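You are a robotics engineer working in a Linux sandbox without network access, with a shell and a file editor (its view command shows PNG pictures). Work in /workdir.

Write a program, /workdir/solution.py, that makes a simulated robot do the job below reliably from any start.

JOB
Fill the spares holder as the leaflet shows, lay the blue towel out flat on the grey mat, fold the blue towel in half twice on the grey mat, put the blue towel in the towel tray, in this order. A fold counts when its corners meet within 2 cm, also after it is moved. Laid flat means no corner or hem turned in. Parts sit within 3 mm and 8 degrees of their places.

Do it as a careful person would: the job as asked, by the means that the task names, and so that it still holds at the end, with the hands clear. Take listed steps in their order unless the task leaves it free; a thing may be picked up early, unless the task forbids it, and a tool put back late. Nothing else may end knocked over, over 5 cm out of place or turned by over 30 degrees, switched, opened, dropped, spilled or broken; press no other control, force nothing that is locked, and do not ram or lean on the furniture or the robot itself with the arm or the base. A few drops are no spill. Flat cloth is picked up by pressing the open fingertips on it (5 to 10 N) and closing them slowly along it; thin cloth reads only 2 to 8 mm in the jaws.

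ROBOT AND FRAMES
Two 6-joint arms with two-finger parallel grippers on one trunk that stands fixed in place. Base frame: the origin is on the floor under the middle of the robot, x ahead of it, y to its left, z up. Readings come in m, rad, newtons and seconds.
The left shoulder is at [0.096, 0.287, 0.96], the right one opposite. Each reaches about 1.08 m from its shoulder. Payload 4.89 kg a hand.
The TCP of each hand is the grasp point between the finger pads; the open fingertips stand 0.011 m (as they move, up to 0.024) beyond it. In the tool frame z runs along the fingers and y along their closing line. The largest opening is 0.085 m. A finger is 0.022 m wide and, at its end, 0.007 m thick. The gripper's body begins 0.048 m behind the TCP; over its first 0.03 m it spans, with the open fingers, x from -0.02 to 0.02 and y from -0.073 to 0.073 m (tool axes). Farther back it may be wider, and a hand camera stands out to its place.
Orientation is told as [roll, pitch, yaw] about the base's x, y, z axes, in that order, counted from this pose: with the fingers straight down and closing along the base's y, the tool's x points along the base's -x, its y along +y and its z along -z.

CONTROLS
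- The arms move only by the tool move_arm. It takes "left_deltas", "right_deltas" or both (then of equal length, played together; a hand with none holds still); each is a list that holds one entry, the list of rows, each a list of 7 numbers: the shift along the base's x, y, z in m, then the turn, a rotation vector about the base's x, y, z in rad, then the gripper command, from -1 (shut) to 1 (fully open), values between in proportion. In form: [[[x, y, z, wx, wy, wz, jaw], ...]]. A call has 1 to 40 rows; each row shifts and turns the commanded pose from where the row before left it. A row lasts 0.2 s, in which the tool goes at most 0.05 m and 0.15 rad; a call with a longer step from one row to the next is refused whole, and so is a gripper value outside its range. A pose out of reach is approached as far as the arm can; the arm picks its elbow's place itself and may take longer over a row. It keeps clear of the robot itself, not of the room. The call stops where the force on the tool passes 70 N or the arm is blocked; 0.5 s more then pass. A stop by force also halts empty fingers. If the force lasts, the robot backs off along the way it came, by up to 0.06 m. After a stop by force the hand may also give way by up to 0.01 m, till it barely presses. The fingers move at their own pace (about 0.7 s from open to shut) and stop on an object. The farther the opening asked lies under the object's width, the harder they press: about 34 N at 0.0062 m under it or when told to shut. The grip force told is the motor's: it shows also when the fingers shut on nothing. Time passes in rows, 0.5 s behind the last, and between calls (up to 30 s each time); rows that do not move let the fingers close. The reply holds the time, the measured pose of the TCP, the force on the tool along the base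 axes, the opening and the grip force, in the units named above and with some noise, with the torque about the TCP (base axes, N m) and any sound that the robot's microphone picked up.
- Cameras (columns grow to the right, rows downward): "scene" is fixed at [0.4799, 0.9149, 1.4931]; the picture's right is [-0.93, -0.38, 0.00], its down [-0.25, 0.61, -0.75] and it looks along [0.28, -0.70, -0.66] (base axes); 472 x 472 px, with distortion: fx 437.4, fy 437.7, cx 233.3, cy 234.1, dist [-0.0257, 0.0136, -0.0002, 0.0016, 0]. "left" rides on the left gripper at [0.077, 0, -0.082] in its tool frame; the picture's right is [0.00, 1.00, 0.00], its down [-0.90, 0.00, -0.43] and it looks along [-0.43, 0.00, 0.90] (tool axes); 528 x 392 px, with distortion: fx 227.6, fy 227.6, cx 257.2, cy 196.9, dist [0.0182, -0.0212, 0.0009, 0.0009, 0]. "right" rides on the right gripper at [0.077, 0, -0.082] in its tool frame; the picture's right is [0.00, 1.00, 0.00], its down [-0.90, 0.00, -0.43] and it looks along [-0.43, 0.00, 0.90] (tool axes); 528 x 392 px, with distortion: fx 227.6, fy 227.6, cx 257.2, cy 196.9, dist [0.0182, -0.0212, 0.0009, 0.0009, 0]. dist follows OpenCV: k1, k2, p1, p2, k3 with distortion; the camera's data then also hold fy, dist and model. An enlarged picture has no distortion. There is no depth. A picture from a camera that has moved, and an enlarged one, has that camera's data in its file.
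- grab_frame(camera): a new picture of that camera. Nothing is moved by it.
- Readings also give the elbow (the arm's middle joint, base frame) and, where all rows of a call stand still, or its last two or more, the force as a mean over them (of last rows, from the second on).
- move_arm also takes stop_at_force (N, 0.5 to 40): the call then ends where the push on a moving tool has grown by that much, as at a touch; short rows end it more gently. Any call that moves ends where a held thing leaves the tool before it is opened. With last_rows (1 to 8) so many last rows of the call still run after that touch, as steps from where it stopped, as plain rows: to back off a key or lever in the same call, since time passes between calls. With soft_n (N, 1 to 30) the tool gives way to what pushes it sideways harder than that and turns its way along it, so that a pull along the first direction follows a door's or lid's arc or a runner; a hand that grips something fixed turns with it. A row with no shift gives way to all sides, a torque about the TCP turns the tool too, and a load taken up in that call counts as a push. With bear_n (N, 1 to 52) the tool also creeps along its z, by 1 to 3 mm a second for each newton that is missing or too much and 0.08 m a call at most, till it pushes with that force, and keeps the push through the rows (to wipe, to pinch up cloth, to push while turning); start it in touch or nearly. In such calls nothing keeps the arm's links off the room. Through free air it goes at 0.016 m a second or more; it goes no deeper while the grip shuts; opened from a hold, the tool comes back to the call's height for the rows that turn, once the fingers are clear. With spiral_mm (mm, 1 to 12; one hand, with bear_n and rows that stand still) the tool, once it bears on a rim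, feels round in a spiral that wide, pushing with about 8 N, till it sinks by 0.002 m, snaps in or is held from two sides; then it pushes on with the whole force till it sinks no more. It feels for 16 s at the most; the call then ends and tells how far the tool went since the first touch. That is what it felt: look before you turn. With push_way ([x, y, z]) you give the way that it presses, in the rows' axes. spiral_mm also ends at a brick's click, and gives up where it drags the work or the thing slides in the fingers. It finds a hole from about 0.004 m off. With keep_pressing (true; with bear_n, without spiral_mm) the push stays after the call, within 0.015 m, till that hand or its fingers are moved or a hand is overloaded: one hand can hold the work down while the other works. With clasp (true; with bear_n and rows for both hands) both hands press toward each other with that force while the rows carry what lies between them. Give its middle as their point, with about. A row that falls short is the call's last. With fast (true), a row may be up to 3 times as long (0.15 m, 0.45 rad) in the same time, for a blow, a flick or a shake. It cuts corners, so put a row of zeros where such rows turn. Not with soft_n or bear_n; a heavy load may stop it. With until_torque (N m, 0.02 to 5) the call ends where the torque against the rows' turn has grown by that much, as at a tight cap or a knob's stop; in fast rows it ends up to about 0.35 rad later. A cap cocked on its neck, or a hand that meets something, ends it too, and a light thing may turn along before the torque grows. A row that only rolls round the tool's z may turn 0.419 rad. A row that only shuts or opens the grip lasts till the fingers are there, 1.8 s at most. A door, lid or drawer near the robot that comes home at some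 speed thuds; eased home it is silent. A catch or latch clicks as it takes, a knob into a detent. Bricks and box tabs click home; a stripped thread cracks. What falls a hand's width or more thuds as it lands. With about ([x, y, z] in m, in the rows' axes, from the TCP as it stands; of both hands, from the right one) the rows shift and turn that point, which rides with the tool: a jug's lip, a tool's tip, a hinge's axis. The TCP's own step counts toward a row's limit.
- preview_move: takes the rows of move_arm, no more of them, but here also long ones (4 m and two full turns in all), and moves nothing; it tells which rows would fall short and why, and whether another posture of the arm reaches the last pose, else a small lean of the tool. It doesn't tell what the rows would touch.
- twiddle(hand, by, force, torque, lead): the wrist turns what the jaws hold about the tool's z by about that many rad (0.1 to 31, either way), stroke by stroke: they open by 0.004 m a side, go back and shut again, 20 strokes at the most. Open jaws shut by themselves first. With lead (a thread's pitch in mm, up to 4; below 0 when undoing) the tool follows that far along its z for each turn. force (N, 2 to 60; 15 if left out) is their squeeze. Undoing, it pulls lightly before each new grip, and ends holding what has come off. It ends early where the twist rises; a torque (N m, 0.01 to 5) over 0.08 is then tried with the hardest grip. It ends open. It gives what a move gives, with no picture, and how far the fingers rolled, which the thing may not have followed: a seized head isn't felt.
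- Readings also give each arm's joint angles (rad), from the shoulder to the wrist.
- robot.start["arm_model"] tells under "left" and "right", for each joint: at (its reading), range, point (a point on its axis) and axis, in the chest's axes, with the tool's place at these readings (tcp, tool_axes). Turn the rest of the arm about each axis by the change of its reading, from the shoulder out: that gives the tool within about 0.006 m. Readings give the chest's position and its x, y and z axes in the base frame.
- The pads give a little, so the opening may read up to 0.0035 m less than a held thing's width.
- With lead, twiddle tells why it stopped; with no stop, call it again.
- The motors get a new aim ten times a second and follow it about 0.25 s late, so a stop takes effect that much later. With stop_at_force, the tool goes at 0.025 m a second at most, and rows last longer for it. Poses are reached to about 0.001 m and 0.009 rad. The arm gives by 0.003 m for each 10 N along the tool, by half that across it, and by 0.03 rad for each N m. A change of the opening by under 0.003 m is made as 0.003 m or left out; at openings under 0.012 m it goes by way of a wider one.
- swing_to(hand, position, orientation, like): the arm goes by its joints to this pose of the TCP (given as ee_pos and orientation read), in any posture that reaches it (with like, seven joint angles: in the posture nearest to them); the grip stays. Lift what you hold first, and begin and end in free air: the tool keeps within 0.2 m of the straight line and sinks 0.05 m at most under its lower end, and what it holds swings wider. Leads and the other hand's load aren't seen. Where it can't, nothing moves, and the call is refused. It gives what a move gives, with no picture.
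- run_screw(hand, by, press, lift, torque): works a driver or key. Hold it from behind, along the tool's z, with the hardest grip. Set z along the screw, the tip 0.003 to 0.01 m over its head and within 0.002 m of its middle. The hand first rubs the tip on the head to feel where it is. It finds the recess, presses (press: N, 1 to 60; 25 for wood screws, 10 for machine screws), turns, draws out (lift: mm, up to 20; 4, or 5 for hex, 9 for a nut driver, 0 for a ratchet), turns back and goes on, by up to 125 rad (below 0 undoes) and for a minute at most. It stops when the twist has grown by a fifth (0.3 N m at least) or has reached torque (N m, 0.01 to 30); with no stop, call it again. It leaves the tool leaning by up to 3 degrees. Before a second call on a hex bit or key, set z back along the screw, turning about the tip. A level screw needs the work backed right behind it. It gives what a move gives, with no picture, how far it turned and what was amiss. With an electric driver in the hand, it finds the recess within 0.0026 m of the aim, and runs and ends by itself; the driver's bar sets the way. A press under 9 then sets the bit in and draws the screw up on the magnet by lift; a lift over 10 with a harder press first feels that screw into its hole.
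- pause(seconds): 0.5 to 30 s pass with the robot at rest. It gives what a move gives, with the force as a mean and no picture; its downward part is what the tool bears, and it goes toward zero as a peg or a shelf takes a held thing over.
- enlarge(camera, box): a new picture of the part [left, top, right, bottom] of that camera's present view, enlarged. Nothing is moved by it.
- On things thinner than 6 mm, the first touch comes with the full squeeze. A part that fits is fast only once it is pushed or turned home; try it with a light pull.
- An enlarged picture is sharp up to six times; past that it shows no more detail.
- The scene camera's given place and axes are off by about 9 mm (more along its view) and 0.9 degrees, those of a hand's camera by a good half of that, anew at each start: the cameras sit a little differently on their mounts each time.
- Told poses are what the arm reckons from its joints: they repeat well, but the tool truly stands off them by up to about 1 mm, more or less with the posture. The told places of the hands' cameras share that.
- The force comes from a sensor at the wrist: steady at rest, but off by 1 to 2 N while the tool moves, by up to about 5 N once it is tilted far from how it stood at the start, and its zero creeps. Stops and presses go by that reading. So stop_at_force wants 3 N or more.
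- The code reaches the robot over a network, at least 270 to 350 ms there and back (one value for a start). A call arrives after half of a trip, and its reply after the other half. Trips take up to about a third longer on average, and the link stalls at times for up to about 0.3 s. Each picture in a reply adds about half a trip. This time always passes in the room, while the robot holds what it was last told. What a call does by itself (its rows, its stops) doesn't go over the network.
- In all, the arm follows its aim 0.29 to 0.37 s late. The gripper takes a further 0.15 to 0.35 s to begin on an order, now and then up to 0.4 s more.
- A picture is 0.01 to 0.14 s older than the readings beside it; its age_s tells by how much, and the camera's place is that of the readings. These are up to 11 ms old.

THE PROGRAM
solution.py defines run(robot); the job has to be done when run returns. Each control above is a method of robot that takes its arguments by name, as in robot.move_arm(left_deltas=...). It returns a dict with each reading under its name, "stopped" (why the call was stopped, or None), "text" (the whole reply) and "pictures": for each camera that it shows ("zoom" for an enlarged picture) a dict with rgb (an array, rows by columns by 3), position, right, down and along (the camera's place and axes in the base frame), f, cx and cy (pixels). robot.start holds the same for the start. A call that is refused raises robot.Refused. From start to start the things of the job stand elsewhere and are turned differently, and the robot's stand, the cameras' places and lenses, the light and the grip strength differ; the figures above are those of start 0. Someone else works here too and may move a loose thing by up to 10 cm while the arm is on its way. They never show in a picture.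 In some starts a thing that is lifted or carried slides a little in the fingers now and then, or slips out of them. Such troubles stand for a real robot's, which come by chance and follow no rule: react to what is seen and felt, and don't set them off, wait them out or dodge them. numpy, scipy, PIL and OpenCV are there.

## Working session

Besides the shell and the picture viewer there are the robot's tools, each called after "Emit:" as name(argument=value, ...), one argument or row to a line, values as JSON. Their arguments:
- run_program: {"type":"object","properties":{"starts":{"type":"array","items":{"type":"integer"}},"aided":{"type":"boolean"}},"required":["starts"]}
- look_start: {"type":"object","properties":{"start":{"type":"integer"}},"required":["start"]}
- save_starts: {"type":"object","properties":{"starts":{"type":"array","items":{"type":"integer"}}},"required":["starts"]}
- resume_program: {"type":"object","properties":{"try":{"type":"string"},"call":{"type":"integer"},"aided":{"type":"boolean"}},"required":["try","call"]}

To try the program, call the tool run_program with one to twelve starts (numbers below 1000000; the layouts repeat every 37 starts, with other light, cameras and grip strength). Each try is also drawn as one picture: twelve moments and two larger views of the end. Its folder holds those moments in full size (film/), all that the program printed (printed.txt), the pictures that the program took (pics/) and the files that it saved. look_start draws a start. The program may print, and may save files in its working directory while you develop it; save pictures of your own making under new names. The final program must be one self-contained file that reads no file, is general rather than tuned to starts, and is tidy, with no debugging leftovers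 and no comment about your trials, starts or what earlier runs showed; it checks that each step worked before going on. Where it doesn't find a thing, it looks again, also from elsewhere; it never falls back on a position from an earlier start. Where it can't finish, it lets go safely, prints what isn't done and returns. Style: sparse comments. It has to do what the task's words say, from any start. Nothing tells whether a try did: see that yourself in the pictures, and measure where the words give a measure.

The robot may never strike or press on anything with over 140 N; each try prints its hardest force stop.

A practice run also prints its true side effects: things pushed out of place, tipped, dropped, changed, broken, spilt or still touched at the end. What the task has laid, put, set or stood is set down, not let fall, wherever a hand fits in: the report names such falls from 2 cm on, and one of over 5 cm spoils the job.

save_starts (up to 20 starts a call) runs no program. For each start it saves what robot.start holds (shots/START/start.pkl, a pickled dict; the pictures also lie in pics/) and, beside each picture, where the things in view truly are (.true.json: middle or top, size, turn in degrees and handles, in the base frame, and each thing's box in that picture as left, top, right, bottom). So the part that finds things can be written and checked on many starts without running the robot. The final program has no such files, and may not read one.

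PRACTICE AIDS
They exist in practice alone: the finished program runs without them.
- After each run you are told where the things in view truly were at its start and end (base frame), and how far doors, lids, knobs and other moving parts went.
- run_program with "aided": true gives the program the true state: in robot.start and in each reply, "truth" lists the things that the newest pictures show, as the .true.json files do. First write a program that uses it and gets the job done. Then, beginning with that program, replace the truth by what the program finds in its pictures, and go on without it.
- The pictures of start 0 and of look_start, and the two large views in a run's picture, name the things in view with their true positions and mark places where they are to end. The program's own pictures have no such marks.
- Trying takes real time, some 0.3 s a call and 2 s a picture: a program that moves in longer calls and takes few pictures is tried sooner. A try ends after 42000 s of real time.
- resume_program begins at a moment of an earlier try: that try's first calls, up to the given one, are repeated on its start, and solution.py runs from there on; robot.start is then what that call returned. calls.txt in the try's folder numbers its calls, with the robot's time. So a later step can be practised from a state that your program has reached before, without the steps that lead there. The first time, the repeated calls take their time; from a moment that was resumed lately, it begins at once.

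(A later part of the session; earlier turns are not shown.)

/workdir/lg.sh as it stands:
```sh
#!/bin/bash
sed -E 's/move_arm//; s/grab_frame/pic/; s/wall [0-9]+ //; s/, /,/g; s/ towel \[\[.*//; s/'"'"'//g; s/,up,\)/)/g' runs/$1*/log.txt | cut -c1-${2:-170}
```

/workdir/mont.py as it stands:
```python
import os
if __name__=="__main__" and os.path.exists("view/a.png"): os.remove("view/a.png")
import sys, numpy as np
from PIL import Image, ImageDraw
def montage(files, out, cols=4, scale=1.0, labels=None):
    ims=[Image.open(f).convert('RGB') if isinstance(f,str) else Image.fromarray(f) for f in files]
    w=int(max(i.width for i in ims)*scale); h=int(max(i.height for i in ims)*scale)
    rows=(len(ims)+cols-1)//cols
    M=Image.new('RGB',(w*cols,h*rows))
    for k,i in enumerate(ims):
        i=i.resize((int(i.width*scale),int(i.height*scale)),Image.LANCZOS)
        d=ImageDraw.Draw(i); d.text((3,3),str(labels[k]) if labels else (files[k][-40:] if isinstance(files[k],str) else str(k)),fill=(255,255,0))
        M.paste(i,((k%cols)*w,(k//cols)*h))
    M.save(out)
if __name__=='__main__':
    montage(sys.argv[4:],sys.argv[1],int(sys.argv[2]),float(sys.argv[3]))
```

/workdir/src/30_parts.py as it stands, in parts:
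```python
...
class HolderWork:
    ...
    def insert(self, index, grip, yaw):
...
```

Emit:
run_program(
  starts=[16,17,18,20,21,22,23,24,25,26],
  aided=true,
)

```text
start 16: the program ran to its end; ended at 602 s after 261 calls; force stops 0; side effects: none; picture: runs/020_start16/film.png
truly, at the start (base frame, m): wide torch cup middle [0.781, 0.445, 0.764], turned 85.0 degrees; wide torch cup middle [0.684, 0.306, 0.764], turned -172.0 degrees; gas lens middle [0.778, 0.565, 0.762], turned -39.0 degrees; gas lens middle [0.756, 0.318, 0.762], turned -107.0 degrees; gas lens middle [0.727, 0.424, 0.762], turned 158.0 degrees; small torch cup middle [0.683, 0.577, 0.763], turned -47.0 degrees; small torch cup middle [0.728, 0.547, 0.763], turned 83.0 degrees; small torch cup middle [0.716, 0.47, 0.763], turned -118.0 degrees; torch back cap middle [0.662, 0.393, 0.761], turned -68.0 degrees; torch back cap middle [0.8, 0.28, 0.761], turned 42.0 degrees; blue towel middle [0.72, -0.303, 0.758], its own corners [[0.692, -0.312, 0.741], [0.662, -0.36, 0.76], [0.663, -0.338, 0.76], [0.816, -0.223, 0.741]], 25% lying open; grey mat top [0.821, 0.05, 0.744], turned -90.0 degrees; towel tray top [0.973, -0.299, 0.744], turned -90.0 degrees
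truly, at the end (base frame, m): wide torch cup middle [0.896, 0.473, 0.769], turned 87.0 degrees; wide torch cup middle [0.894, 0.424, 0.769], turned -101.0 degrees; gas lens middle [0.895, 0.38, 0.767], turned -46.0 degrees; gas lens middle [0.896, 0.295, 0.767], turned -100.0 degrees; gas lens middle [0.895, 0.337, 0.767], turned 154.0 degrees; small torch cup middle [0.848, 0.385, 0.769], turned -62.0 degrees; small torch cup middle [0.847, 0.472, 0.769], turned 78.0 degrees; small torch cup middle [0.847, 0.428, 0.769], turned -123.0 degrees; torch back cap middle [0.847, 0.295, 0.766], turned -74.0 degrees; torch back cap middle [0.848, 0.34, 0.766], turned 47.0 degrees; blue towel middle [0.816, 0.042, 0.745], its own corners [[0.661, -0.094, 0.745], [0.672, 0.175, 0.746], [0.969, 0.169, 0.748], [0.963, -0.085, 0.758]], 99% lying open; grey mat top [0.821, 0.05, 0.744], turned -90.0 degrees; towel tray top [0.973, -0.299, 0.744], turned -90.0 degrees; towel tray middle [0.973, -0.299, 0.755], turned -90.0 degrees; leaflet middle [1.117, 0.376, 0.873], turned -89.0 degrees; safety goggles middle [1.196, -0.41, 0.777], turned -78.0 degrees
the towel is not laid flat

start 17: the program ran to its end; ended at 451 s after 201 calls; force stops 0; side effects: none; picture: runs/020_start17/film.png
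truly, at the start (base frame, m): wide torch cup middle [0.688, 0.443, 0.764], turned 124.0 degrees; wide torch cup middle [0.783, 0.268, 0.764], turned 78.0 degrees; gas lens middle [0.834, 0.564, 0.762], turned -132.0 degrees; gas lens middle [0.761, 0.474, 0.762], turned -177.0 degrees; gas lens middle [0.724, 0.327, 0.762], turned -40.0 degrees; small torch cup middle [0.722, 0.56, 0.763], turned 130.0 degrees; small torch cup middle [0.665, 0.297, 0.763], turned -129.0 degrees; small torch cup middle [0.639, 0.443, 0.763], turned -148.0 degrees; torch back cap middle [0.639, 0.347, 0.761], turned -104.0 degrees; torch back cap middle [0.673, 0.395, 0.761], turned 0.0 degrees; blue towel middle [0.747, -0.308, 0.756], its own corners [[0.726, -0.312, 0.741], [0.7, -0.376, 0.767], [0.698, -0.328, 0.767], [0.833, -0.218, 0.741]], 27% lying open; grey mat top [0.821, 0.05, 0.744], turned -90.0 degrees; towel tray top [0.971, -0.295, 0.744], turned -90.0 degrees
truly, at the end (base frame, m): wide torch cup middle [0.896, 0.425, 0.769], turned 162.0 degrees; wide torch cup middle [0.895, 0.472, 0.769], turned 94.0 degrees; gas lens middle [0.896, 0.379, 0.767], turned -142.0 degrees; gas lens middle [0.896, 0.295, 0.767], turned 170.0 degrees; gas lens middle [0.895, 0.338, 0.767], turned -32.0 degrees; small torch cup middle [0.848, 0.473, 0.769], turned 124.0 degrees; small torch cup middle [0.848, 0.428, 0.769], turned -117.0 degrees; small torch cup middle [0.848, 0.384, 0.769], turned -151.0 degrees; torch back cap middle [0.846, 0.339, 0.766], turned -103.0 degrees; torch back cap middle [0.848, 0.295, 0.766], turned -6.0 degrees; blue towel middle [0.884, 0.098, 0.751], its own corners [[0.989, 0.193, 0.75], [0.737, 0.216, 0.746], [0.968, 0.181, 0.759], [0.961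, -0.071, 0.753]], 48% lying open; grey mat top [0.821, 0.05, 0.744], turned -90.0 degrees; towel tray top [0.971, -0.295, 0.744], turned -90.0 degrees
towel: the right hand can't reach [0.98 0.19]
towel: the right hand can't reach [0.98 0.19]
towel: the right hand can't reach [0.98 0.19]
towel: the right hand can't reach [0.98 0.19]
the towel is not laid flat

start 18: the program ran to its end; ended at 753 s after 333 calls; force stops 0; side effects: none; picture: runs/020_start18/film.png
truly, at the start (base frame, m): wide torch cup middle [0.674, 0.485, 0.764], turned -145.0 degrees; wide torch cup middle [0.606, 0.321, 0.764], turned 147.0 degrees; gas lens middle [0.686, 0.344, 0.762], turned 23.0 degrees; gas lens middle [0.777, 0.201, 0.762], turned -25.0 degrees; gas lens middle [0.656, 0.191, 0.762], turned -104.0 degrees; small torch cup middle [0.753, 0.288, 0.763], turned 136.0 degrees; small torch cup middle [0.703, 0.407, 0.763], turned 109.0 degrees; small torch cup middle [0.808, 0.278, 0.763], turned -111.0 degrees; torch back cap middle [0.699, 0.297, 0.761], turned -118.0 degrees; torch back cap middle [0.718, 0.191, 0.761], turned 96.0 degrees; blue towel middle [0.716, -0.389, 0.756], its own corners [[0.699, -0.394, 0.741], [0.661, -0.448, 0.758], [0.662, -0.453, 0.757], [0.831, -0.321, 0.741]], 29% lying open; grey mat top [0.821, -0.05, 0.744], turned -90.0 degrees; towel tray top [0.973, -0.394, 0.744], turned -90.0 degrees
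truly, at the end (base frame, m): wide torch cup middle [0.896, 0.372, 0.769], turned -151.0 degrees; wide torch cup middle [0.895, 0.324, 0.769], turned 95.0 degrees; gas lens middle [0.896, 0.237, 0.767], turned 34.0 degrees; gas lens middle [0.895, 0.196, 0.767], turned -11.0 degrees; gas lens middle [0.895, 0.28, 0.767], turned -78.0 degrees; small torch cup middle [0.848, 0.328, 0.769], turned 140.0 degrees; small torch cup middle [0.847, 0.372, 0.769], turned 106.0 degrees; small torch cup middle [0.848, 0.285, 0.769], turned -100.0 degrees; torch back cap middle [0.848, 0.196, 0.766], turned -123.0 degrees; torch back cap middle [0.848, 0.239, 0.766], turned 102.0 degrees; blue towel middle [0.77, 0.075, 0.757], its own corners [[0.847, 0.007, 0.747], [0.824, 0.099, 0.757], [0.714, 0.105, 0.752], [0.658, 0.102, 0.758]], 32% lying open; grey mat top [0.821, -0.05, 0.744], turned -90.0 degrees; towel tray top [0.973, -0.394, 0.744], turned -90.0 degrees; towel tray middle [0.973, -0.394, 0.755], turned -90.0 degrees
holder: the gas lens slipped from the fingers
towel: the towel slipped from the left hand
towel: the towel slipped from the right hand
the towel is not laid flat

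start 20: the program ran to its end; ended at 639 s after 280 calls; force stops 0; side effects: none; picture: runs/020_start20/film.png
truly, at the start (base frame, m): wide torch cup middle [0.638, 0.366, 0.764], turned 152.0 degrees; wide torch cup middle [0.703, 0.414, 0.764], turned -145.0 degrees; gas lens middle [0.704, 0.285, 0.762], turned 129.0 degrees; gas lens middle [0.777, 0.282, 0.762], turned -64.0 degrees; gas lens middle [0.677, 0.468, 0.762], turned 13.0 degrees; small torch cup middle [0.736, 0.325, 0.763], turned -91.0 degrees; small torch cup middle [0.785, 0.361, 0.763], turned -48.0 degrees; small torch cup middle [0.754, 0.491, 0.763], turned 143.0 degrees; torch back cap middle [0.705, 0.359, 0.761], turned 96.0 degrees; torch back cap middle [0.759, 0.552, 0.761], turned -43.0 degrees; blue towel middle [0.743, -0.352, 0.759], its own corners [[0.726, -0.353, 0.741], [0.707, -0.419, 0.766], [0.794, -0.369, 0.798], [0.827, -0.269, 0.741]], 28% lying open; grey mat top [0.821, 0.0, 0.744], turned -90.0 degrees; towel tray top [0.971, -0.345, 0.744], turned -90.0 degrees
truly, at the end (base frame, m): wide torch cup middle [0.894, 0.374, 0.769], turned 105.0 degrees; wide torch cup middle [0.894, 0.422, 0.769], turned -146.0 degrees; gas lens middle [0.896, 0.246, 0.767], turned 150.0 degrees; gas lens middle [0.896, 0.287, 0.767], turned -56.0 degrees; gas lens middle [0.895, 0.329, 0.767], turned 4.0 degrees; small torch cup middle [0.846, 0.422, 0.769], turned -82.0 degrees; small torch cup middle [0.848, 0.379, 0.769], turned -46.0 degrees; small torch cup middle [0.847, 0.334, 0.769], turned 131.0 degrees; torch back cap middle [0.848, 0.289, 0.766], turned 92.0 degrees; torch back cap middle [0.847, 0.245, 0.766], turned -66.0 degrees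; blue towel middle [0.744, -0.241, 0.753], its own corners [[0.837, -0.213, 0.753], [0.718, -0.432, 0.746], [0.716, -0.187, 0.745], [0.813, -0.087, 0.745]], 47% lying open; grey mat top [0.821, 0.0, 0.744], turned -90.0 degrees; towel tray top [0.971, -0.345, 0.744], turned -90.0 degrees
towel: the towel slipped from the right hand
towel: no corner of the towel was found
the towel is not laid flat

start 21: the program ran to its end; ended at 583 s after 254 calls; force stops 0; side effects: none; picture: runs/020_start21/film.png
truly, at the start (base frame, m): wide torch cup middle [0.748, 0.244, 0.764], turned 128.0 degrees; wide torch cup middle [0.799, 0.507, 0.764], turned 34.0 degrees; gas lens middle [0.79, 0.398, 0.762], turned -19.0 degrees; gas lens middle [0.877, 0.536, 0.762], turned -142.0 degrees; gas lens middle [0.735, 0.381, 0.762], turned 97.0 degrees; small torch cup middle [0.812, 0.242, 0.763], turned -137.0 degrees; small torch cup middle [0.75, 0.422, 0.763], turned 81.0 degrees; small torch cup middle [0.834, 0.438, 0.763], turned 99.0 degrees; torch back cap middle [0.752, 0.309, 0.761], turned 174.0 degrees; torch back cap middle [0.69, 0.282, 0.761], turned 100.0 degrees; blue towel middle [0.748, -0.36, 0.758], its own corners [[0.73, -0.368, 0.741], [0.701, -0.421, 0.761], [0.704, -0.413, 0.761], [0.822, -0.277, 0.741]], 24% lying open; grey mat top [0.871, 0.0, 0.744], turned -90.0 degrees; towel tray top [1.021, -0.345, 0.744], turned -90.0 degrees
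truly, at the end (base frame, m): wide torch cup middle [0.946, 0.375, 0.769], turned 90.0 degrees; wide torch cup middle [0.946, 0.423, 0.769], turned 28.0 degrees; gas lens middle [0.945, 0.288, 0.767], turned -21.0 degrees; gas lens middle [0.945, 0.33, 0.767], turned -151.0 degrees; gas lens middle [0.946, 0.246, 0.767], turned 65.0 degrees; small torch cup middle [0.898, 0.423, 0.769], turned -123.0 degrees; small torch cup middle [0.898, 0.378, 0.768], turned 78.0 degrees; small torch cup middle [0.898, 0.335, 0.769], turned 93.0 degrees; torch back cap middle [0.898, 0.29, 0.766], turned 174.0 degrees; torch back cap middle [0.897, 0.246, 0.766], turned 101.0 degrees; blue towel middle [0.871, -0.033, 0.747], its own corners [[0.713, -0.171, 0.745], [0.749, 0.068, 0.746], [1.023, 0.114, 0.749], [1.017, -0.147, 0.759]], 94% lying open; grey mat top [0.871, 0.0, 0.744], turned -90.0 degrees; towel tray top [1.021, -0.345, 0.744], turned -90.0 degrees; towel tray middle [1.021, -0.345, 0.755], turned -90.0 degrees; leaflet middle [1.183, 0.305, 0.873], turned -89.0 degrees; safety goggles middle [1.246, -0.461, 0.777], turned -78.0 degrees
the towel is not laid flat

start 22: the program ran to its end; ended at 574 s after 242 calls; force stops 0; side effects: none; picture: runs/020_start22/film.png
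truly, at the start (base frame, m): wide torch cup middle [0.68, 0.539, 0.764], turned -71.0 degrees; wide torch cup middle [0.771, 0.273, 0.764], turned 85.0 degrees; gas lens middle [0.701, 0.261, 0.762], turned 63.0 degrees; gas lens middle [0.662, 0.408, 0.762], turned -151.0 degrees; gas lens middle [0.729, 0.329, 0.762], turned -11.0 degrees; small torch cup middle [0.671, 0.476, 0.763], turned 123.0 degrees; small torch cup middle [0.629, 0.33, 0.763], turned 175.0 degrees; small torch cup middle [0.632, 0.251, 0.763], turned -32.0 degrees; torch back cap middle [0.844, 0.516, 0.761], turned 131.0 degrees; torch back cap middle [0.612, 0.427, 0.761], turned -170.0 degrees; blue towel middle [0.734, -0.358, 0.756], its own corners [[0.715, -0.361, 0.741], [0.682, -0.417, 0.749], [0.677, -0.409, 0.755], [0.836, -0.282, 0.741]], 26% lying open; grey mat top [0.821, 0.0, 0.744], turned -90.0 degrees; towel tray top [0.971, -0.345, 0.744], turned -90.0 degrees
truly, at the end (base frame, m): wide torch cup middle [0.894, 0.422, 0.769], turned -81.0 degrees; wide torch cup middle [0.895, 0.374, 0.769], turned 45.0 degrees; gas lens middle [0.895, 0.246, 0.767], turned 81.0 degrees; gas lens middle [0.896, 0.329, 0.767], turned -154.0 degrees; gas lens middle [0.895, 0.287, 0.767], turned -10.0 degrees; small torch cup middle [0.847, 0.422, 0.769], turned 119.0 degrees; small torch cup middle [0.848, 0.378, 0.769], turned -178.0 degrees; small torch cup middle [0.848, 0.334, 0.769], turned -20.0 degrees; torch back cap middle [0.847, 0.245, 0.766], turned 112.0 degrees; torch back cap middle [0.847, 0.29, 0.766], turned -179.0 degrees; blue towel middle [0.821, -0.003, 0.745], its own corners [[0.671, -0.143, 0.745], [0.673, 0.111, 0.745], [0.965, 0.121, 0.761], [0.973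, -0.122, 0.763]], 99% lying open; grey mat top [0.821, 0.0, 0.744], turned -90.0 degrees; towel tray top [0.971, -0.345, 0.744], turned -90.0 degrees; towel tray middle [0.971, -0.345, 0.755], turned -90.0 degrees; leaflet middle [1.168, 0.249, 0.873], turned -88.0 degrees; safety goggles middle [1.196, -0.46, 0.777], turned -78.0 degrees
the towel is not laid flat

start 23: the program ran to its end; ended at 591 s after 259 calls; force stops 0; side effects: none; picture: runs/020_start23/film.png
truly, at the start (base frame, m): wide torch cup middle [0.803, 0.283, 0.764], turned 79.0 degrees; wide torch cup middle [0.65, 0.269, 0.764], turned 125.0 degrees; gas lens middle [0.742, 0.404, 0.762], turned 53.0 degrees; gas lens middle [0.757, 0.348, 0.762], turned 148.0 degrees; gas lens middle [0.718, 0.24, 0.762], turned -37.0 degrees; small torch cup middle [0.713, 0.469, 0.763], turned 61.0 degrees; small torch cup middle [0.654, 0.393, 0.763], turned -126.0 degrees; small torch cup middle [0.65, 0.219, 0.763], turned -43.0 degrees; torch back cap middle [0.697, 0.288, 0.761], turned -157.0 degrees; torch back cap middle [0.913, 0.51, 0.761], turned 166.0 degrees; blue towel middle [0.725, -0.362, 0.756], its own corners [[0.705, -0.361, 0.741], [0.671, -0.416, 0.75], [0.672, -0.403, 0.753], [0.812, -0.284, 0.741]], 25% lying open; grey mat top [0.821, 0.0, 0.744], turned -90.0 degrees; towel tray top [0.971, -0.345, 0.744], turned -90.0 degrees; towel tray middle [0.971, -0.345, 0.755], turned -90.0 degrees
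truly, at the end (base frame, m): wide torch cup middle [0.894, 0.422, 0.769], turned 80.0 degrees; wide torch cup middle [0.896, 0.375, 0.769], turned 117.0 degrees; gas lens middle [0.895, 0.288, 0.767], turned 57.0 degrees; gas lens middle [0.896, 0.329, 0.767], turned 148.0 degrees; gas lens middle [0.896, 0.245, 0.767], turned -20.0 degrees; small torch cup middle [0.847, 0.378, 0.769], turned 54.0 degrees; small torch cup middle [0.847, 0.334, 0.769], turned -129.0 degrees; small torch cup middle [0.848, 0.423, 0.769], turned -24.0 degrees; torch back cap middle [0.847, 0.289, 0.766], turned -155.0 degrees; torch back cap middle [0.847, 0.246, 0.766], turned 149.0 degrees; blue towel middle [0.814, 0.008, 0.746], its own corners [[0.968, -0.137, 0.747], [0.966, 0.131, 0.758], [0.659, 0.147, 0.747], [0.665, -0.098, 0.745]], 98% lying open; grey mat top [0.821, 0.0, 0.744], turned -90.0 degrees; towel tray top [0.971, -0.345, 0.744], turned -90.0 degrees; leaflet middle [1.151, 0.247, 0.873], turned -87.0 degrees; towel tray middle [0.971, -0.345, 0.755], turned -90.0 degrees; safety goggles middle [1.196, -0.46, 0.777], turned -78.0 degrees
the towel is not laid flat

start 24: the program ran to its end; ended at 677 s after 274 calls; force stops 0; side effects: none; picture: runs/020_start24/film.png
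truly, at the start (base frame, m): wide torch cup middle [0.724, 0.254, 0.764], turned 167.0 degrees; wide torch cup middle [0.67, 0.266, 0.764], turned -26.0 degrees; gas lens middle [0.61, 0.237, 0.762], turned -8.0 degrees; gas lens middle [0.925, 0.508, 0.762], turned -173.0 degrees; gas lens middle [0.696, 0.449, 0.762], turned -105.0 degrees; small torch cup middle [0.779, 0.294, 0.763], turned 145.0 degrees; small torch cup middle [0.649, 0.316, 0.763], turned -123.0 degrees; small torch cup middle [0.786, 0.387, 0.763], turned -22.0 degrees; torch back cap middle [0.679, 0.509, 0.761], turned 56.0 degrees; torch back cap middle [0.635, 0.37, 0.761], turned -144.0 degrees; blue towel middle [0.716, -0.39, 0.758], its own corners [[0.684, -0.401, 0.741], [0.691, -0.473, 0.748], [0.67, -0.412, 0.765], [0.815, -0.335, 0.741]], 25% lying open; grey mat top [0.821, 0.0, 0.744], turned -90.0 degrees; towel tray top [0.971, -0.345, 0.744], turned -90.0 degrees; towel tray middle [0.971, -0.345, 0.755], turned -90.0 degrees
truly, at the end (base frame, m): wide torch cup middle [0.894, 0.374, 0.769], turned 128.0 degrees; wide torch cup middle [0.896, 0.422, 0.769], turned -12.0 degrees; gas lens middle [0.896, 0.288, 0.767], turned 3.0 degrees; gas lens middle [0.895, 0.329, 0.767], turned 178.0 degrees; gas lens middle [0.896, 0.245, 0.767], turned -101.0 degrees; small torch cup middle [0.848, 0.379, 0.769], turned 152.0 degrees; small torch cup middle [0.847, 0.422, 0.769], turned -113.0 degrees; small torch cup middle [0.847, 0.334, 0.769], turned -25.0 degrees; torch back cap middle [0.848, 0.246, 0.766], turned 36.0 degrees; torch back cap middle [0.848, 0.29, 0.766], turned -148.0 degrees; blue towel middle [0.727, -0.239, 0.749], its own corners [[0.865, -0.223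, 0.741], [0.717, -0.444, 0.743], [0.788, -0.165, 0.754], [0.686, -0.074, 0.754]], 57% lying open; grey mat top [0.821, 0.0, 0.744], turned -90.0 degrees; towel tray top [0.971, -0.345, 0.744], turned -90.0 degrees
towel: the towel slipped from the right hand
towel: no corner of the towel was found
the towel is not laid flat

start 25: the program ran to its end; ended at 579 s after 251 calls; force stops 0; side effects: none; picture: runs/020_start25/film.png
truly, at the start (base frame, m): wide torch cup middle [0.754, 0.357, 0.764], turned -4.0 degrees; wide torch cup middle [0.777, 0.299, 0.764], turned -116.0 degrees; gas lens middle [0.691, 0.32, 0.762], turned 179.0 degrees; gas lens middle [0.637, 0.262, 0.762], turned 110.0 degrees; gas lens middle [0.772, 0.249, 0.762], turned -161.0 degrees; small torch cup middle [0.777, 0.441, 0.763], turned 152.0 degrees; small torch cup middle [0.642, 0.449, 0.763], turned -86.0 degrees; small torch cup middle [0.647, 0.339, 0.763], turned 126.0 degrees; torch back cap middle [0.785, 0.484, 0.761], turned -161.0 degrees; torch back cap middle [0.709, 0.229, 0.761], turned 40.0 degrees; blue towel middle [0.716, -0.341, 0.755], its own corners [[0.695, -0.338, 0.741], [0.657, -0.392, 0.753], [0.673, -0.375, 0.75], [0.803, -0.265, 0.741]], 28% lying open; grey mat top [0.821, 0.0, 0.744], turned -90.0 degrees; towel tray top [0.971, -0.345, 0.744], turned -90.0 degrees
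truly, at the end (base frame, m): wide torch cup middle [0.895, 0.422, 0.769], turned 8.0 degrees; wide torch cup middle [0.895, 0.374, 0.769], turned -119.0 degrees; gas lens middle [0.895, 0.245, 0.767], turned -167.0 degrees; gas lens middle [0.894, 0.288, 0.767], turned 125.0 degrees; gas lens middle [0.896, 0.329, 0.767], turned -150.0 degrees; small torch cup middle [0.848, 0.334, 0.769], turned 154.0 degrees; small torch cup middle [0.848, 0.379, 0.769], turned -91.0 degrees; small torch cup middle [0.848, 0.423, 0.769], turned 135.0 degrees; torch back cap middle [0.848, 0.289, 0.766], turned -176.0 degrees; torch back cap middle [0.848, 0.246, 0.766], turned 44.0 degrees; blue towel middle [0.829, -0.015, 0.746], its own corners [[0.679, -0.157, 0.745], [0.684, 0.102, 0.749], [0.971, 0.125, 0.758], [0.977, -0.129, 0.762]], 98% lying open; grey mat top [0.821, 0.0, 0.744], turned -90.0 degrees; towel tray top [0.971, -0.345, 0.744], turned -90.0 degrees; towel tray middle [0.971, -0.345, 0.755], turned -90.0 degrees; leaflet middle [1.166, 0.313, 0.873], turned -91.0 degrees; safety goggles middle [1.196, -0.46, 0.777], turned -78.0 degrees
the towel is not laid flat

start 26: the program ran to its end; ended at 757 s after 311 calls; force stops 0; side effects: none; picture: runs/020_start26/film.png
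truly, at the start (base frame, m): wide torch cup middle [0.648, 0.145, 0.764], turned 153.0 degrees; wide torch cup middle [0.776, 0.298, 0.764], turned 136.0 degrees; gas lens middle [0.788, 0.151, 0.762], turned 25.0 degrees; gas lens middle [0.785, 0.229, 0.762], turned -34.0 degrees; gas lens middle [0.731, 0.224, 0.762], turned -121.0 degrees; small torch cup middle [0.678, 0.236, 0.763], turned -22.0 degrees; small torch cup middle [0.786, 0.37, 0.763], turned 177.0 degrees; small torch cup middle [0.765, 0.445, 0.763], turned 169.0 degrees; torch back cap middle [0.701, 0.18, 0.761], turned -159.0 degrees; torch back cap middle [0.695, 0.281, 0.761], turned -25.0 degrees; blue towel middle [0.722, -0.471, 0.757], its own corners [[0.706, -0.481, 0.745], [0.681, -0.537, 0.759], [0.69, -0.526, 0.754], [0.786, -0.379, 0.741]], 26% lying open; grey mat top [0.821, -0.1, 0.744], turned -90.0 degrees; towel tray top [0.971, -0.445, 0.744], turned -90.0 degrees
truly, at the end (base frame, m): wide torch cup middle [0.895, 0.275, 0.769], turned 113.0 degrees; wide torch cup middle [0.896, 0.323, 0.769], turned 140.0 degrees; gas lens middle [0.895, 0.229, 0.767], turned 45.0 degrees; gas lens middle [0.895, 0.146, 0.767], turned -17.0 degrees; gas lens middle [0.896, 0.187, 0.767], turned -107.0 degrees; small torch cup middle [0.846, 0.278, 0.769], turned -6.0 degrees; small torch cup middle [0.848, 0.235, 0.769], turned 178.0 degrees; small torch cup middle [0.848, 0.323, 0.769], turned 160.0 degrees; torch back cap middle [0.848, 0.145, 0.766], turned -158.0 degrees; torch back cap middle [0.848, 0.19, 0.766], turned -29.0 degrees; blue towel middle [0.821, -0.111, 0.746], its own corners [[0.956, -0.252, 0.754], [0.703, -0.264, 0.745], [0.68, 0.035, 0.745], [0.947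, 0.033, 0.758]], 96% lying open; grey mat top [0.821, -0.1, 0.744], turned -90.0 degrees; towel tray top [0.971, -0.445, 0.744], turned -90.0 degrees; towel tray middle [0.971, -0.445, 0.755], turned -90.0 degrees; leaflet middle [1.143, 0.144, 0.873], turned -90.0 degrees; safety goggles middle [1.196, -0.56, 0.777], turned -78.0 degrees
holder: the wide cup is no longer where it was
holder: the gas lens did not go into its hole
the towel is not laid flat
```

```bash
cd /workdir; for s in 16 17 18 20 21; do echo "== $s"; ./lg.sh 020_start$s 200 | grep '^#' | grep -vE '^# (mounts|parts|seats|pick|held|hole|sunk)'; done
```

```text
== 16
# survey 137 share 0.249 truth 0.25 sides [0.14  0.109 0.15  0.148] diag [0.211 0.173] flat False mid [-0.088 -0.352]
# tip 140 right [ 0.8163 -0.2228] [ 4.3 -1. ] true [-0. -0.]
# grip 144 0.045 [(right,0.0019,0.07)]
# survey 147 share 0.446 truth 0.46 sides [0.375 0.051 0.274 0.18 ] diag [0.279 0.393] flat False mid [-0.069 -0.263]
# length 147 0.3832
# tip 149 left [0.7309 0.0183] [-1.1  5.2] true [-6. -0.]
# grip 153 0.045 [(left,0.0019,0.07)]
# span 161 0.4036
# survey 166 share 0.471 truth 0.5 sides [0.396 0.04  0.393 0.012] diag [0.395 0.395] flat False mid [-0.173 -0.039]
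# grip 170 0.045 [(left,0.0023,0.0)]
# span 176 0.2339
# survey 181 share 0.884 truth 0.92 sides [0.263 0.305 0.272 0.279] diag [0.411 0.38 ] flat False mid [0.016 0.016]
# tip 183 left [0.7144 0.2047] [-1.0833  0.5   ] true [1. 1.]
# tip 184 right [ 0.6628 -0.0536] [-2.5  0.4] true [ 1. -1.]
# grip 188 0.043 [(left,0.003,0.07),(right,0.0015,0.07)]
# span 193 0.2534
# survey 198 share 0.967 truth 0.99 sides [0.273 0.298 0.279 0.313] diag [0.409 0.414] flat False mid [0.014 0.021]
# tip 200 left [0.6899 0.2241] [-2.1  0.5] true [-1.  1.]
# tip 201 right [ 0.6695 -0.0478] [-3.5  0.4] true [8. 8.]
# grip 205 0.043 [(left,0.0011,0.07),(right,0.0023,0.07)]
# tip 209 left [0.6956 0.2168] [ 5.6 -7.3] true [-1.  1.]
# grip 213 0.049 [(left,0.0019,0.07)]
# span 218 0.2459
# survey 223 share 0.954 truth 0.98 sides [0.272 0.309 0.268 0.297] diag [0.414 0.397] flat False mid [ 0.001 -0.009]
# tip 225 left [0.6725 0.1682] [-4.3 -7.2] true [-0.  3.]
# tip 226 right [ 0.661  -0.0978] [-1.4 -2. ] true [ 0. -1.]
# grip 230 0.043 [(left,0.003,0.07),(right,0.0008,0.07)]
# tip 234 right [ 0.661  -0.0848] [ 0.1 13. ] true [ 3. -3.]
# grip 238 0.049 [(right,0.0015,0.07)]
# span 242 0.2315
# survey 247 share 0.962 truth 0.99 sides [0.267 0.306 0.271 0.306] diag [0.414 0.402] flat False mid [0.018 0.017]
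# tip 249 left [0.6948 0.2078] [-0.6667  0.5   ] true [-2.  0.]
# tip 250 right [ 0.6749 -0.0605] [-0.8333 -1.    ] true [ 0. -1.]
# grip 254 0.043 [(left,0.0019,0.07),(right,0.0023,0.07)]
# span 258 0.2421
# trouble end the towel is not laid flat
== 17
# survey 137 share 0.276 truth 0.27 sides [0.139 0.169 0.125 0.147] diag [0.211 0.199] flat False mid [-0.048 -0.349]
# tip 140 right [ 0.8329 -0.2177] [ 2.9 -0.9] true [ 0. -0.]
# grip 144 0.045 [(right,0.0017,0.07)]
# survey 147 share 0.410 truth 0.44 sides [0.35  0.046 0.255 0.16 ] diag [0.272 0.353] flat False mid [-0.072 -0.263]
# length 147 0.3652
# tip 149 left [ 0.7507 -0.0038] [1.7 0.2] true [1. 1.]
# grip 153 0.045 [(left,0.0017,0.07)]
# span 162 0.3998
# survey 167 share 0.478 truth 0.52 sides [0.39  0.038 0.385 0.029] diag [0.39  0.387] flat False mid [-0.16  -0.038]
# grip 171 0.045 [(left,0.0029,0.0)]
# span 178 0.2526
# survey 183 share 0.434 truth 0.48 sides [0.352 0.025 0.273 0.252] diag [0.274 0.369] flat False mid [0.088 0.015]
# trouble 184 the right hand cant reach [0.98 0.19]
# survey 188 share 0.435 truth 0.48 sides [0.352 0.026 0.271 0.251] diag [0.274 0.369] flat False mid [0.088 0.015]
# trouble 189 the right hand cant reach [0.98 0.19]
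# survey 193 share 0.436 truth 0.48 sides [0.351 0.027 0.271 0.251] diag [0.273 0.368] flat False mid [0.088 0.015]
# trouble 194 the right hand cant reach [0.98 0.19]
# survey 198 share 0.436 truth 0.48 sides [0.351 0.028 0.27  0.251] diag [0.273 0.368] flat False mid [0.088 0.015]
# trouble 199 the right hand cant reach [0.98 0.19]
# trouble end the towel is not laid flat
== 18
# trouble 53 the gas lens slipped from the fingers
# survey 172 share 0.275 truth 0.29 sides [0.146 0.132 0.124 0.162] diag [0.217 0.178] flat False mid [-0.074 -0.348]
# tip 175 right [ 0.8297 -0.3223] [ 3.5 -0.8] true [1. 1.]
# grip 179 0.045 [(right,0.0023,0.07)]
# survey 182 share 0.544 truth 0.56 sides [0.363 0.039 0.382 0.039] diag [0.383 0.365] flat False mid [-0.061 -0.24 ]
# length 182 0.3842
# tip 184 left [ 0.813  -0.0949] [1.  2.1] true [-0. -0.]
# grip 188 0.045 [(left,0.0023,0.07)]
# span 197 0.4187
# survey 202 share 0.488 truth 0.53 sides [0.342 0.245 0.287 0.043] diag [0.372 0.287] flat False mid [-0.129 -0.021]
# grip 206 0.045 [(left,0.0029,0.12)]
# span 211 0.2391
# survey 216 share 0.887 truth 0.92 sides [0.263 0.304 0.262 0.303] diag [0.412 0.391] flat False mid [0.01  0.012]
# tip 218 left [0.6877 0.0969] [-0.7727  0.8182] true [0. 1.]
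# tip 219 right [ 0.665  -0.1659] [-3.2  0.1] true [ 2. -1.]
# grip 223 0.043 [(left,0.002,0.07),(right,0.002,0.07)]
# span 228 0.2457
# survey 233 share 0.934 truth 0.97 sides [0.269 0.289 0.267 0.311] diag [0.392 0.412] flat False mid [ 0.002 -0.021]
# tip 235 left [0.6579 0.0623] [-0.5  0.5] true [0. 1.]
# tip 236 right [ 0.6854 -0.2075] [ 0.1 -1.8] true [ 2. 12.]
# grip 240 0.043 [(left,0.0012,0.07),(right,0.002,0.07)]
# trouble 241 the towel slipped from the left hand
# survey 247 share 0.284 truth 0.29 sides [0.151 0.22  0.151 0.125] diag [0.244 0.202] flat False mid [-0.016 -0.092]
# tip 250 right [ 0.7704 -0.0641] [-2.1  2.7] true [12. -7.]
# grip 254 0.045 [(right,0.0072,0.07)]
# survey 257 share 0.498 truth 0.5 sides [0.163 0.233 0.295 0.139] diag [0.241 0.328] flat False mid [-0.094 -0.234]
# length 257 0.3142
# tip 262 right [ 0.7278 -0.1538] [-3.3  2.2] true [ 13. -16.]
# grip 266 0.045 [(right,0.0035,0.07)]
# survey 269 share 0.583 truth 0.6 sides [0.267 0.132 0.3   0.162] diag [0.376 0.25 ] flat False mid [-0.07  -0.266]
# length 269 0.3548
# tip 274 right [ 0.7913 -0.1217] [-2.7  1.3] true [1. 1.]
# grip 278 0.045 [(right,0.0023,0.07)]
# survey 281 share 0.541 truth 0.56 sides [0.317 0.119 0.295 0.163] diag [0.272 0.391] flat False mid [-0.086 -0.262]
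# length 281 0.3613
# tip 283 left [ 0.707  -0.1083] [2.  0.7] true [  8. -11.]
# grip 287 0.045 [(left,0.0035,0.07)]
# span 295 0.3812
# survey 300 share 0.536 truth 0.57 sides [0.353 0.02  0.301 0.264] diag [0.3   0.368] flat False mid [-0.13  -0.081]
# grip 304 0.045 [(left,0.0032,0.0)]
# span 311 0.2628
# survey 316 share 0.863 truth 0.89 sides [0.295 0.272 0.287 0.253] diag [0.413 0.369] flat False mid [ 0.039 -0.001]
# tip 318 left [0.7333 0.0826] [-2.9 -1.4] true [13. -5.]
# tip 319 right [ 0.7186 -0.2115] [-1.1429 -1.2143] true [ 0. -1.]
# grip 323 0.043 [(left,0.0032,0.07),(right,0.0017,0.07)]
# trouble 329 the towel slipped from the right hand
# trouble end the towel is not laid flat
== 20
# survey 137 share 0.240 truth 0.28 sides [0.093 0.157 0.169 0.141] diag [0.197 0.192] flat False mid [-0.069 -0.35 ]
# tip 140 right [ 0.8268 -0.2685] [ 3.3 -0.8] true [ 0. -0.]
# grip 144 0.045 [(right,0.0023,0.07)]
# survey 147 share 0.462 truth 0.46 sides [0.259 0.046 0.353 0.215] diag [0.386 0.25 ] flat False mid [-0.077 -0.272]
# length 147 0.3722
# tip 149 left [ 0.8527 -0.0708] [0.6667 1.25  ] true [-1.  2.]
# grip 153 0.045 [(left,0.0016,0.12)]
# span 161 0.3949
# survey 166 share 0.549 truth 0.6 sides [0.353 0.269 0.297 0.052] diag [0.392 0.295] flat False mid [-0.13  -0.004]
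# grip 170 0.045 [(left,0.002,0.0)]
# span 175 0.2294
# survey 180 share 0.900 truth 0.93 sides [0.263 0.304 0.265 0.287] diag [0.407 0.385] flat False mid [0.014 0.011]
# tip 182 left [0.6974 0.1402] [-2.6 -3.6] true [4. 4.]
# tip 183 right [ 0.671  -0.1179] [-0.7143 -0.6429] true [-1. -1.]
# grip 187 0.043 [(left,0.0023,0.07),(right,0.0004,0.07)]
# tip 191 right [ 0.6794 -0.1111] [8.4 6.8] true [-0. -2.]
# grip 195 0.049 [(right,0.0016,0.07)]
# span 200 0.244
# survey 205 share 0.963 truth 1.0 sides [0.271 0.307 0.27  0.306] diag [0.404 0.413] flat False mid [-0.006 -0.009]
# tip 207 left [0.6558 0.127 ] [-4. -2.] true [-1.  2.]
# tip 208 right [ 0.6595 -0.1418] [-1.7 -0.2] true [-0. -1.]
# grip 212 0.043 [(left,0.0,0.07),(right,0.002,0.07)]
# tip 216 left [0.667  0.1196] [11.2 -7.4] true [-1.  1.]
# grip 220 0.049 [(left,0.0023,0.07)]
# span 223 0.2328
# survey 228 share 0.937 truth 0.97 sides [0.263 0.314 0.269 0.298] diag [0.414 0.396] flat False mid [ 0.007 -0.001]
# tip 230 left [0.6891 0.1359] [-0.4412 -0.0882] true [-4. -3.]
# tip 231 right [ 0.6577 -0.1262] [-1.5 -1.2] true [-1. -1.]
# grip 235 0.043 [(left,0.0023,0.07),(right,0.0016,0.07)]
# trouble 236 the towel slipped from the right hand
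# survey 242 share 0.290 truth 0.3 sides [0.047 0.241 0.127 0.201] diag [0.21  0.256] flat False mid [-0.058  0.13 ]
# tip 245 right [0.6495 0.1495] [-0.05  1.2 ] true [ 36. -41.]
# grip 249 0.045 [(right,0.002,0.07)]
# survey 252 share 0.384 truth 0.39 sides [0.24  0.034 0.289 0.166] diag [0.29  0.259] flat False mid [-0.076 -0.31 ]
# length 252 0.2884
# tip 257 right [ 0.8637 -0.1665] [1.7 2.5] true [ 0. -0.]
# grip 261 0.045 [(right,0.0023,0.07)]
# survey 264 share 0.429 truth 0.46 sides [0.284 0.095 0.271 0.141] diag [0.348 0.241] flat False mid [-0.098 -0.261]
# length 264 0.3462
# tip 269 right [ 0.7313 -0.0697] [-1.7  4.3] true [-3. -0.]
# grip 273 0.045 [(right,0.0023,0.07)]
# survey 276 share 0.443 truth 0.46 sides [0.357 0.058 0.343 0.051] diag [0.347 0.361] flat False mid [-0.049 -0.26 ]
# length 276 0.3542
# trouble 278 no corner of the towel was found
# trouble end the towel is not laid flat
== 21
# survey 138 share 0.247 truth 0.24 sides [0.141 0.139 0.111 0.149] diag [0.193 0.188] flat False mid [-0.098 -0.356]
# tip 141 right [ 0.8219 -0.2759] [ 3.4 -1.4] true [ 0. -1.]
# grip 145 0.045 [(right,0.0015,0.07)]
# survey 148 share 0.420 truth 0.46 sides [0.231 0.07  0.326 0.186] diag [0.355 0.239] flat False mid [-0.112 -0.251]
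# length 148 0.3746
# tip 150 left [ 0.7908 -0.0443] [-0.2  1.7] true [-1.  1.]
# grip 154 0.045 [(left,0.0015,0.07)]
# span 162 0.3961
# survey 167 share 0.480 truth 0.52 sides [0.39  0.039 0.351 0.068] diag [0.362 0.387] flat False mid [-0.155 -0.042]
# grip 171 0.045 [(left,0.0027,0.0)]
# span 177 0.245
# survey 182 share 0.864 truth 0.91 sides [0.27  0.307 0.258 0.256] diag [0.393 0.377] flat False mid [0.013 0.012]
# tip 184 left [0.7671 0.1525] [-3.9 -2.2] true [ 6. -8.]
# tip 185 right [ 0.7135 -0.1102] [-0.8333 -1.1667] true [-1. -1.]
# grip 189 0.043 [(left,0.0023,0.07),(right,0.0,0.07)]
# tip 193 right [ 0.7225 -0.1023] [9.  7.8] true [-1. -2.]
# grip 197 0.049 [(right,0.0019,0.07)]
# span 201 0.2415
# survey 206 share 0.961 truth 1.0 sides [0.266 0.309 0.27  0.292] diag [0.394 0.411] flat False mid [ 0.007 -0.003]
# tip 208 left [0.7293 0.1357] [-1.5 -0.5] true [-0.  1.]
# tip 209 right [ 0.7224 -0.1306] [ 0.0556 -1.1389] true [6. 5.]
# grip 213 0.043 [(left,0.0015,0.07),(right,0.0023,0.07)]
# span 218 0.2432
# survey 223 share 0.956 truth 0.99 sides [0.271 0.31  0.265 0.295] diag [0.418 0.389] flat False mid [ 0.009 -0.012]
# tip 225 left [0.7354 0.1155] [-2.9 -4.3] true [  3. -14.]
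# tip 226 right [ 0.7172 -0.1517] [-1.     -0.9375] true [-0. -1.]
# grip 230 0.043 [(left,0.0023,0.07),(right,0.0023,0.07)]
# span 234 0.2462
# survey 239 share 0.953 truth 0.98 sides [0.262 0.31  0.259 0.299] diag [0.384 0.416] flat False mid [0.011 0.003]
# tip 241 left [0.7351 0.1494] [-0.4  0.2] true [-1.  1.]
# tip 242 right [ 0.718 -0.108] [-5.2  4. ] true [ 1. -3.]
# grip 246 0.043 [(left,0.0015,0.07),(right,0.0023,0.07)]
# span 251 0.2513
# trouble end the towel is not laid flat
```

```bash
cd /workdir && for s in 22 23 24 25 26; do echo "== $s"; ./lg.sh 020_start$s 200 | grep '^#' | grep -vE '^# (mounts|parts|seats|pick|held|hole|sunk|tip)' | sed 's/flat False//'; done; python3 - <<'EOF'
import glob,sys
sys.path.insert(0,'/workdir')
from mont import montage
fs=[f for s in (16,21,22) for f in sorted(glob.glob(f'/workdir/runs/020_start{s}/d_*.png'))[1:]]
montage(fs,'/workdir/view/a.png',6,0.6,[f[23:] for f in fs])
EOF
```

```text
== 22
# survey 137 share 0.271 truth 0.26 sides [0.143 0.146 0.129 0.153] diag [0.213 0.19 ]  mid [-0.054 -0.364]
# grip 144 0.045 [(right,0.0015,0.07)]
# survey 147 share 0.636 truth 0.64 sides [0.305 0.299 0.149 0.231] diag [0.4   0.272]  mid [-0.066 -0.202]
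# length 147 0.3866
# grip 153 0.045 [(left,0.002,0.07)]
# span 162 0.4174
# survey 167 share 0.543 truth 0.58 sides [0.336 0.269 0.292 0.059] diag [0.381 0.29 ]  mid [-0.136 -0.022]
# grip 171 0.045 [(left,0.0035,0.0)]
# span 176 0.2369
# survey 181 share 0.905 truth 0.93 sides [0.249 0.308 0.263 0.294] diag [0.408 0.382]  mid [0.009 0.008]
# grip 188 0.043 [(left,0.0029,0.07),(right,0.0015,0.07)]
# span 192 0.2139
# survey 197 share 0.920 truth 0.94 sides [0.266 0.299 0.263 0.298] diag [0.401 0.396]  mid [0.011 0.025]
# grip 204 0.043 [(left,0.002,0.07),(right,0.002,0.07)]
# span 207 0.2254
# survey 212 share 0.906 truth 0.94 sides [0.26  0.309 0.244 0.292] diag [0.405 0.379]  mid [0.015 0.013]
# grip 219 0.043 [(left,0.0024,0.07),(right,0.002,0.07)]
# span 223 0.2312
# survey 228 share 0.955 truth 0.99 sides [0.261 0.3   0.268 0.299] diag [0.395 0.404]  mid [ 0.001 -0.004]
# grip 235 0.043 [(left,0.002,0.07),(right,0.002,0.07)]
# span 239 0.2283
# trouble end the towel is not laid flat
== 23
# survey 137 share 0.151 truth 0.25 sides [0.18  0.054 0.156 0.085] diag [0.165 0.195]  mid [-0.068 -0.376]
# grip 144 0.045 [(right,0.0052,0.07)]
# survey 148 share 0.341 truth 0.38 sides [0.329 0.014 0.233 0.15 ] diag [0.237 0.331]  mid [-0.062 -0.296]
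# length 148 0.3223
# grip 157 0.045 [(right,0.0016,0.07)]
# survey 160 share 0.325 truth 0.36 sides [0.362 0.031 0.356 0.036] diag [0.35 0.37]  mid [-0.118 -0.246]
# length 160 0.3629
# grip 166 0.045 [(left,0.0012,0.07)]
# span 173 0.3736
# survey 178 share 0.494 truth 0.53 sides [0.379 0.033 0.362 0.042] diag [0.367 0.377]  mid [-0.142 -0.028]
# grip 182 0.045 [(left,0.0016,0.0)]
# span 189 0.2584
# survey 194 share 0.918 truth 0.95 sides [0.268 0.307 0.263 0.278] diag [0.378 0.411]  mid [0.013 0.003]
# grip 201 0.043 [(left,0.002,0.07),(right,0.002,0.07)]
# span 205 0.2392
# survey 210 share 0.948 truth 0.98 sides [0.27  0.3   0.265 0.304] diag [0.404 0.402]  mid [ 0.01  -0.031]
# grip 217 0.043 [(left,0.0016,0.07),(right,0.0016,0.07)]
# span 221 0.2459
# survey 226 share 0.923 truth 0.94 sides [0.266 0.309 0.265 0.299] diag [0.397 0.41 ]  mid [-0.002 -0.002]
# grip 233 0.043 [(left,0.0016,0.07),(right,0.0016,0.07)]
# span 238 0.2484
# survey 243 share 0.940 truth 0.97 sides [0.265 0.306 0.267 0.305] diag [0.414 0.395]  mid [-0.003 -0.008]
# grip 250 0.043 [(left,0.0024,0.07),(right,0.0016,0.07)]
# span 256 0.2613
# trouble end the towel is not laid flat
== 24
# survey 137 share 0.252 truth 0.25 sides [0.111 0.16  0.098 0.167] diag [0.196 0.192]  mid [-0.084 -0.398]
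# grip 144 0.045 [(right,0.0023,0.07)]
# survey 147 share 0.448 truth 0.47 sides [0.374 0.043 0.265 0.184] diag [0.268 0.39 ]  mid [-0.079 -0.267]
# length 147 0.3793
# grip 153 0.045 [(left,0.0021,0.07)]
# span 160 0.3898
# survey 165 share 0.467 truth 0.51 sides [0.382 0.037 0.386 0.015] diag [0.389 0.38 ]  mid [-0.171 -0.035]
# grip 169 0.045 [(left,0.0021,0.0)]
# span 174 0.2391
# survey 179 share 0.925 truth 0.96 sides [0.274 0.307 0.262 0.303] diag [0.408 0.404]  mid [0.008 0.014]
# grip 186 0.043 [(left,0.0016,0.07),(right,0.0016,0.07)]
# span 191 0.2642
# survey 196 share 0.921 truth 0.96 sides [0.26  0.299 0.27  0.306] diag [0.388 0.416]  mid [-0.005  0.008]
# grip 203 0.043 [(left,0.0,0.07),(right,0.0021,0.07)]
# grip 211 0.049 [(left,0.0016,0.07)]
# span 216 0.2335
# survey 221 share 0.920 truth 0.95 sides [0.268 0.301 0.27  0.292] diag [0.417 0.382]  mid [-0.005 -0.016]
# grip 228 0.043 [(left,0.0021,0.07),(right,0.0012,0.07)]
# trouble 229 the towel slipped from the right hand
# survey 235 share 0.291 truth 0.3 sides [0.038 0.258 0.114 0.208] diag [0.222 0.26 ]  mid [-0.053  0.091]
# grip 242 0.045 [(right,0.0037,0.07)]
# survey 246 share 0.485 truth 0.48 sides [0.328 0.057 0.29  0.117] diag [0.304 0.334]  mid [-0.049 -0.284]
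# length 246 0.3279
# grip 255 0.045 [(right,0.0021,0.07)]
# survey 258 share 0.668 truth 0.66 sides [0.268 0.14  0.268 0.255] diag [0.372 0.274]  mid [-0.067 -0.271]
# length 258 0.3514
# grip 267 0.045 [(right,0.0016,0.07)]
# survey 270 share 0.532 truth 0.56 sides [0.344 0.251 0.243 0.079] diag [0.371 0.276]  mid [-0.093 -0.214]
# length 270 0.3575
# trouble 272 no corner of the towel was found
# trouble end the towel is not laid flat
== 25
# survey 137 share 0.268 truth 0.28 sides [0.142 0.139 0.128 0.145] diag [0.2   0.191]  mid [-0.083 -0.341]
# grip 144 0.045 [(right,0.0023,0.07)]
# survey 147 share 0.562 truth 0.58 sides [0.297 0.145 0.329 0.115] diag [0.258 0.404]  mid [-0.068 -0.223]
# length 147 0.3928
# grip 153 0.045 [(left,0.0016,0.07)]
# span 160 0.403
# survey 165 share 0.486 truth 0.52 sides [0.379 0.271 0.301 0.022] diag [0.397 0.297]  mid [-0.126  0.001]
# grip 169 0.045 [(left,0.0012,0.0)]
# span 175 0.2411
# survey 180 share 0.853 truth 0.88 sides [0.249 0.306 0.272 0.273] diag [0.408 0.369]  mid [0.015 0.01 ]
# grip 187 0.043 [(left,0.002,0.07),(right,0.0016,0.07)]
# span 193 0.2451
# survey 198 share 0.944 truth 0.96 sides [0.275 0.298 0.239 0.307] diag [0.382 0.41 ]  mid [0.015 0.014]
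# grip 205 0.043 [(left,0.0016,0.07),(right,0.002,0.07)]
# span 209 0.2479
# survey 214 share 0.952 truth 0.98 sides [0.27  0.301 0.265 0.291] diag [0.413 0.384]  mid [ 0.004 -0.011]
# grip 221 0.043 [(left,0.0023,0.07),(right,0.0,0.07)]
# grip 229 0.049 [(right,0.0016,0.07)]
# span 232 0.228
# survey 237 share 0.968 truth 0.99 sides [0.269 0.296 0.263 0.296] diag [0.39  0.406]  mid [0.011 0.001]
# grip 244 0.043 [(left,0.002,0.07),(right,0.0023,0.07)]
# span 248 0.2417
# trouble end the towel is not laid flat
== 26
# trouble 39 the wide cup is no longer where it was
# trouble 88 the gas lens did not go into its hole
# survey 170 share 0.254 truth 0.26 sides [0.114 0.171 0.124 0.152] diag [0.195 0.205]  mid [-0.085 -0.361]
# grip 177 0.045 [(right,0.0021,0.07)]
# survey 181 share 0.289 truth 0.3 sides [0.199 0.099 0.194 0.124] diag [0.202 0.246]  mid [-0.072 -0.315]
# length 181 0.2331
# grip 190 0.045 [(right,0.0023,0.07)]
# survey 193 share 0.332 truth 0.37 sides [0.306 0.011 0.353 0.091] diag [0.351 0.31 ]  mid [-0.096 -0.267]
# length 193 0.3477
# grip 202 0.045 [(right,0.0008,0.07)]
# grip 206 0.045 [(right,0.0021,0.0)]
# survey 209 share 0.335 truth 0.36 sides [0.396 0.017 0.366 0.055] diag [0.363 0.401]  mid [-0.084 -0.245]
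# length 209 0.3877
# grip 215 0.045 [(left,0.0016,0.07)]
# span 222 0.3973
# survey 227 share 0.485 truth 0.52 sides [0.392 0.027 0.282 0.252] diag [0.304 0.387]  mid [-0.134 -0.071]
# grip 231 0.045 [(left,0.0,0.0)]
# grip 235 0.06 [(left,0.0023,0.0)]
# span 240 0.2343
# survey 245 share 0.823 truth 0.85 sides [0.286 0.269 0.257 0.252] diag [0.371 0.38 ]  mid [0.032 0.023]
# grip 252 0.043 [(left,0.0016,0.07),(right,0.0016,0.07)]
# span 255 0.2515
# survey 260 share 0.880 truth 0.9 sides [0.281 0.258 0.263 0.268] diag [0.379 0.376]  mid [ 0.018 -0.015]
# grip 267 0.043 [(left,0.0016,0.07),(right,0.0016,0.07)]
# span 274 0.2886
# survey 279 share 0.885 truth 0.93 sides [0.289 0.247 0.294 0.263] diag [0.386 0.387]  mid [ 0.002 -0.025]
# grip 286 0.043 [(left,0.0023,0.07),(right,0.0021,0.07)]
# span 291 0.27
# survey 296 share 0.914 truth 0.94 sides [0.301 0.252 0.305 0.269] diag [0.409 0.39 ]  mid [ 0.033 -0.012]
# grip 303 0.043 [(left,0.0023,0.07),(right,0.0016,0.07)]
# span 308 0.2816
# trouble end the towel is not laid flat
```

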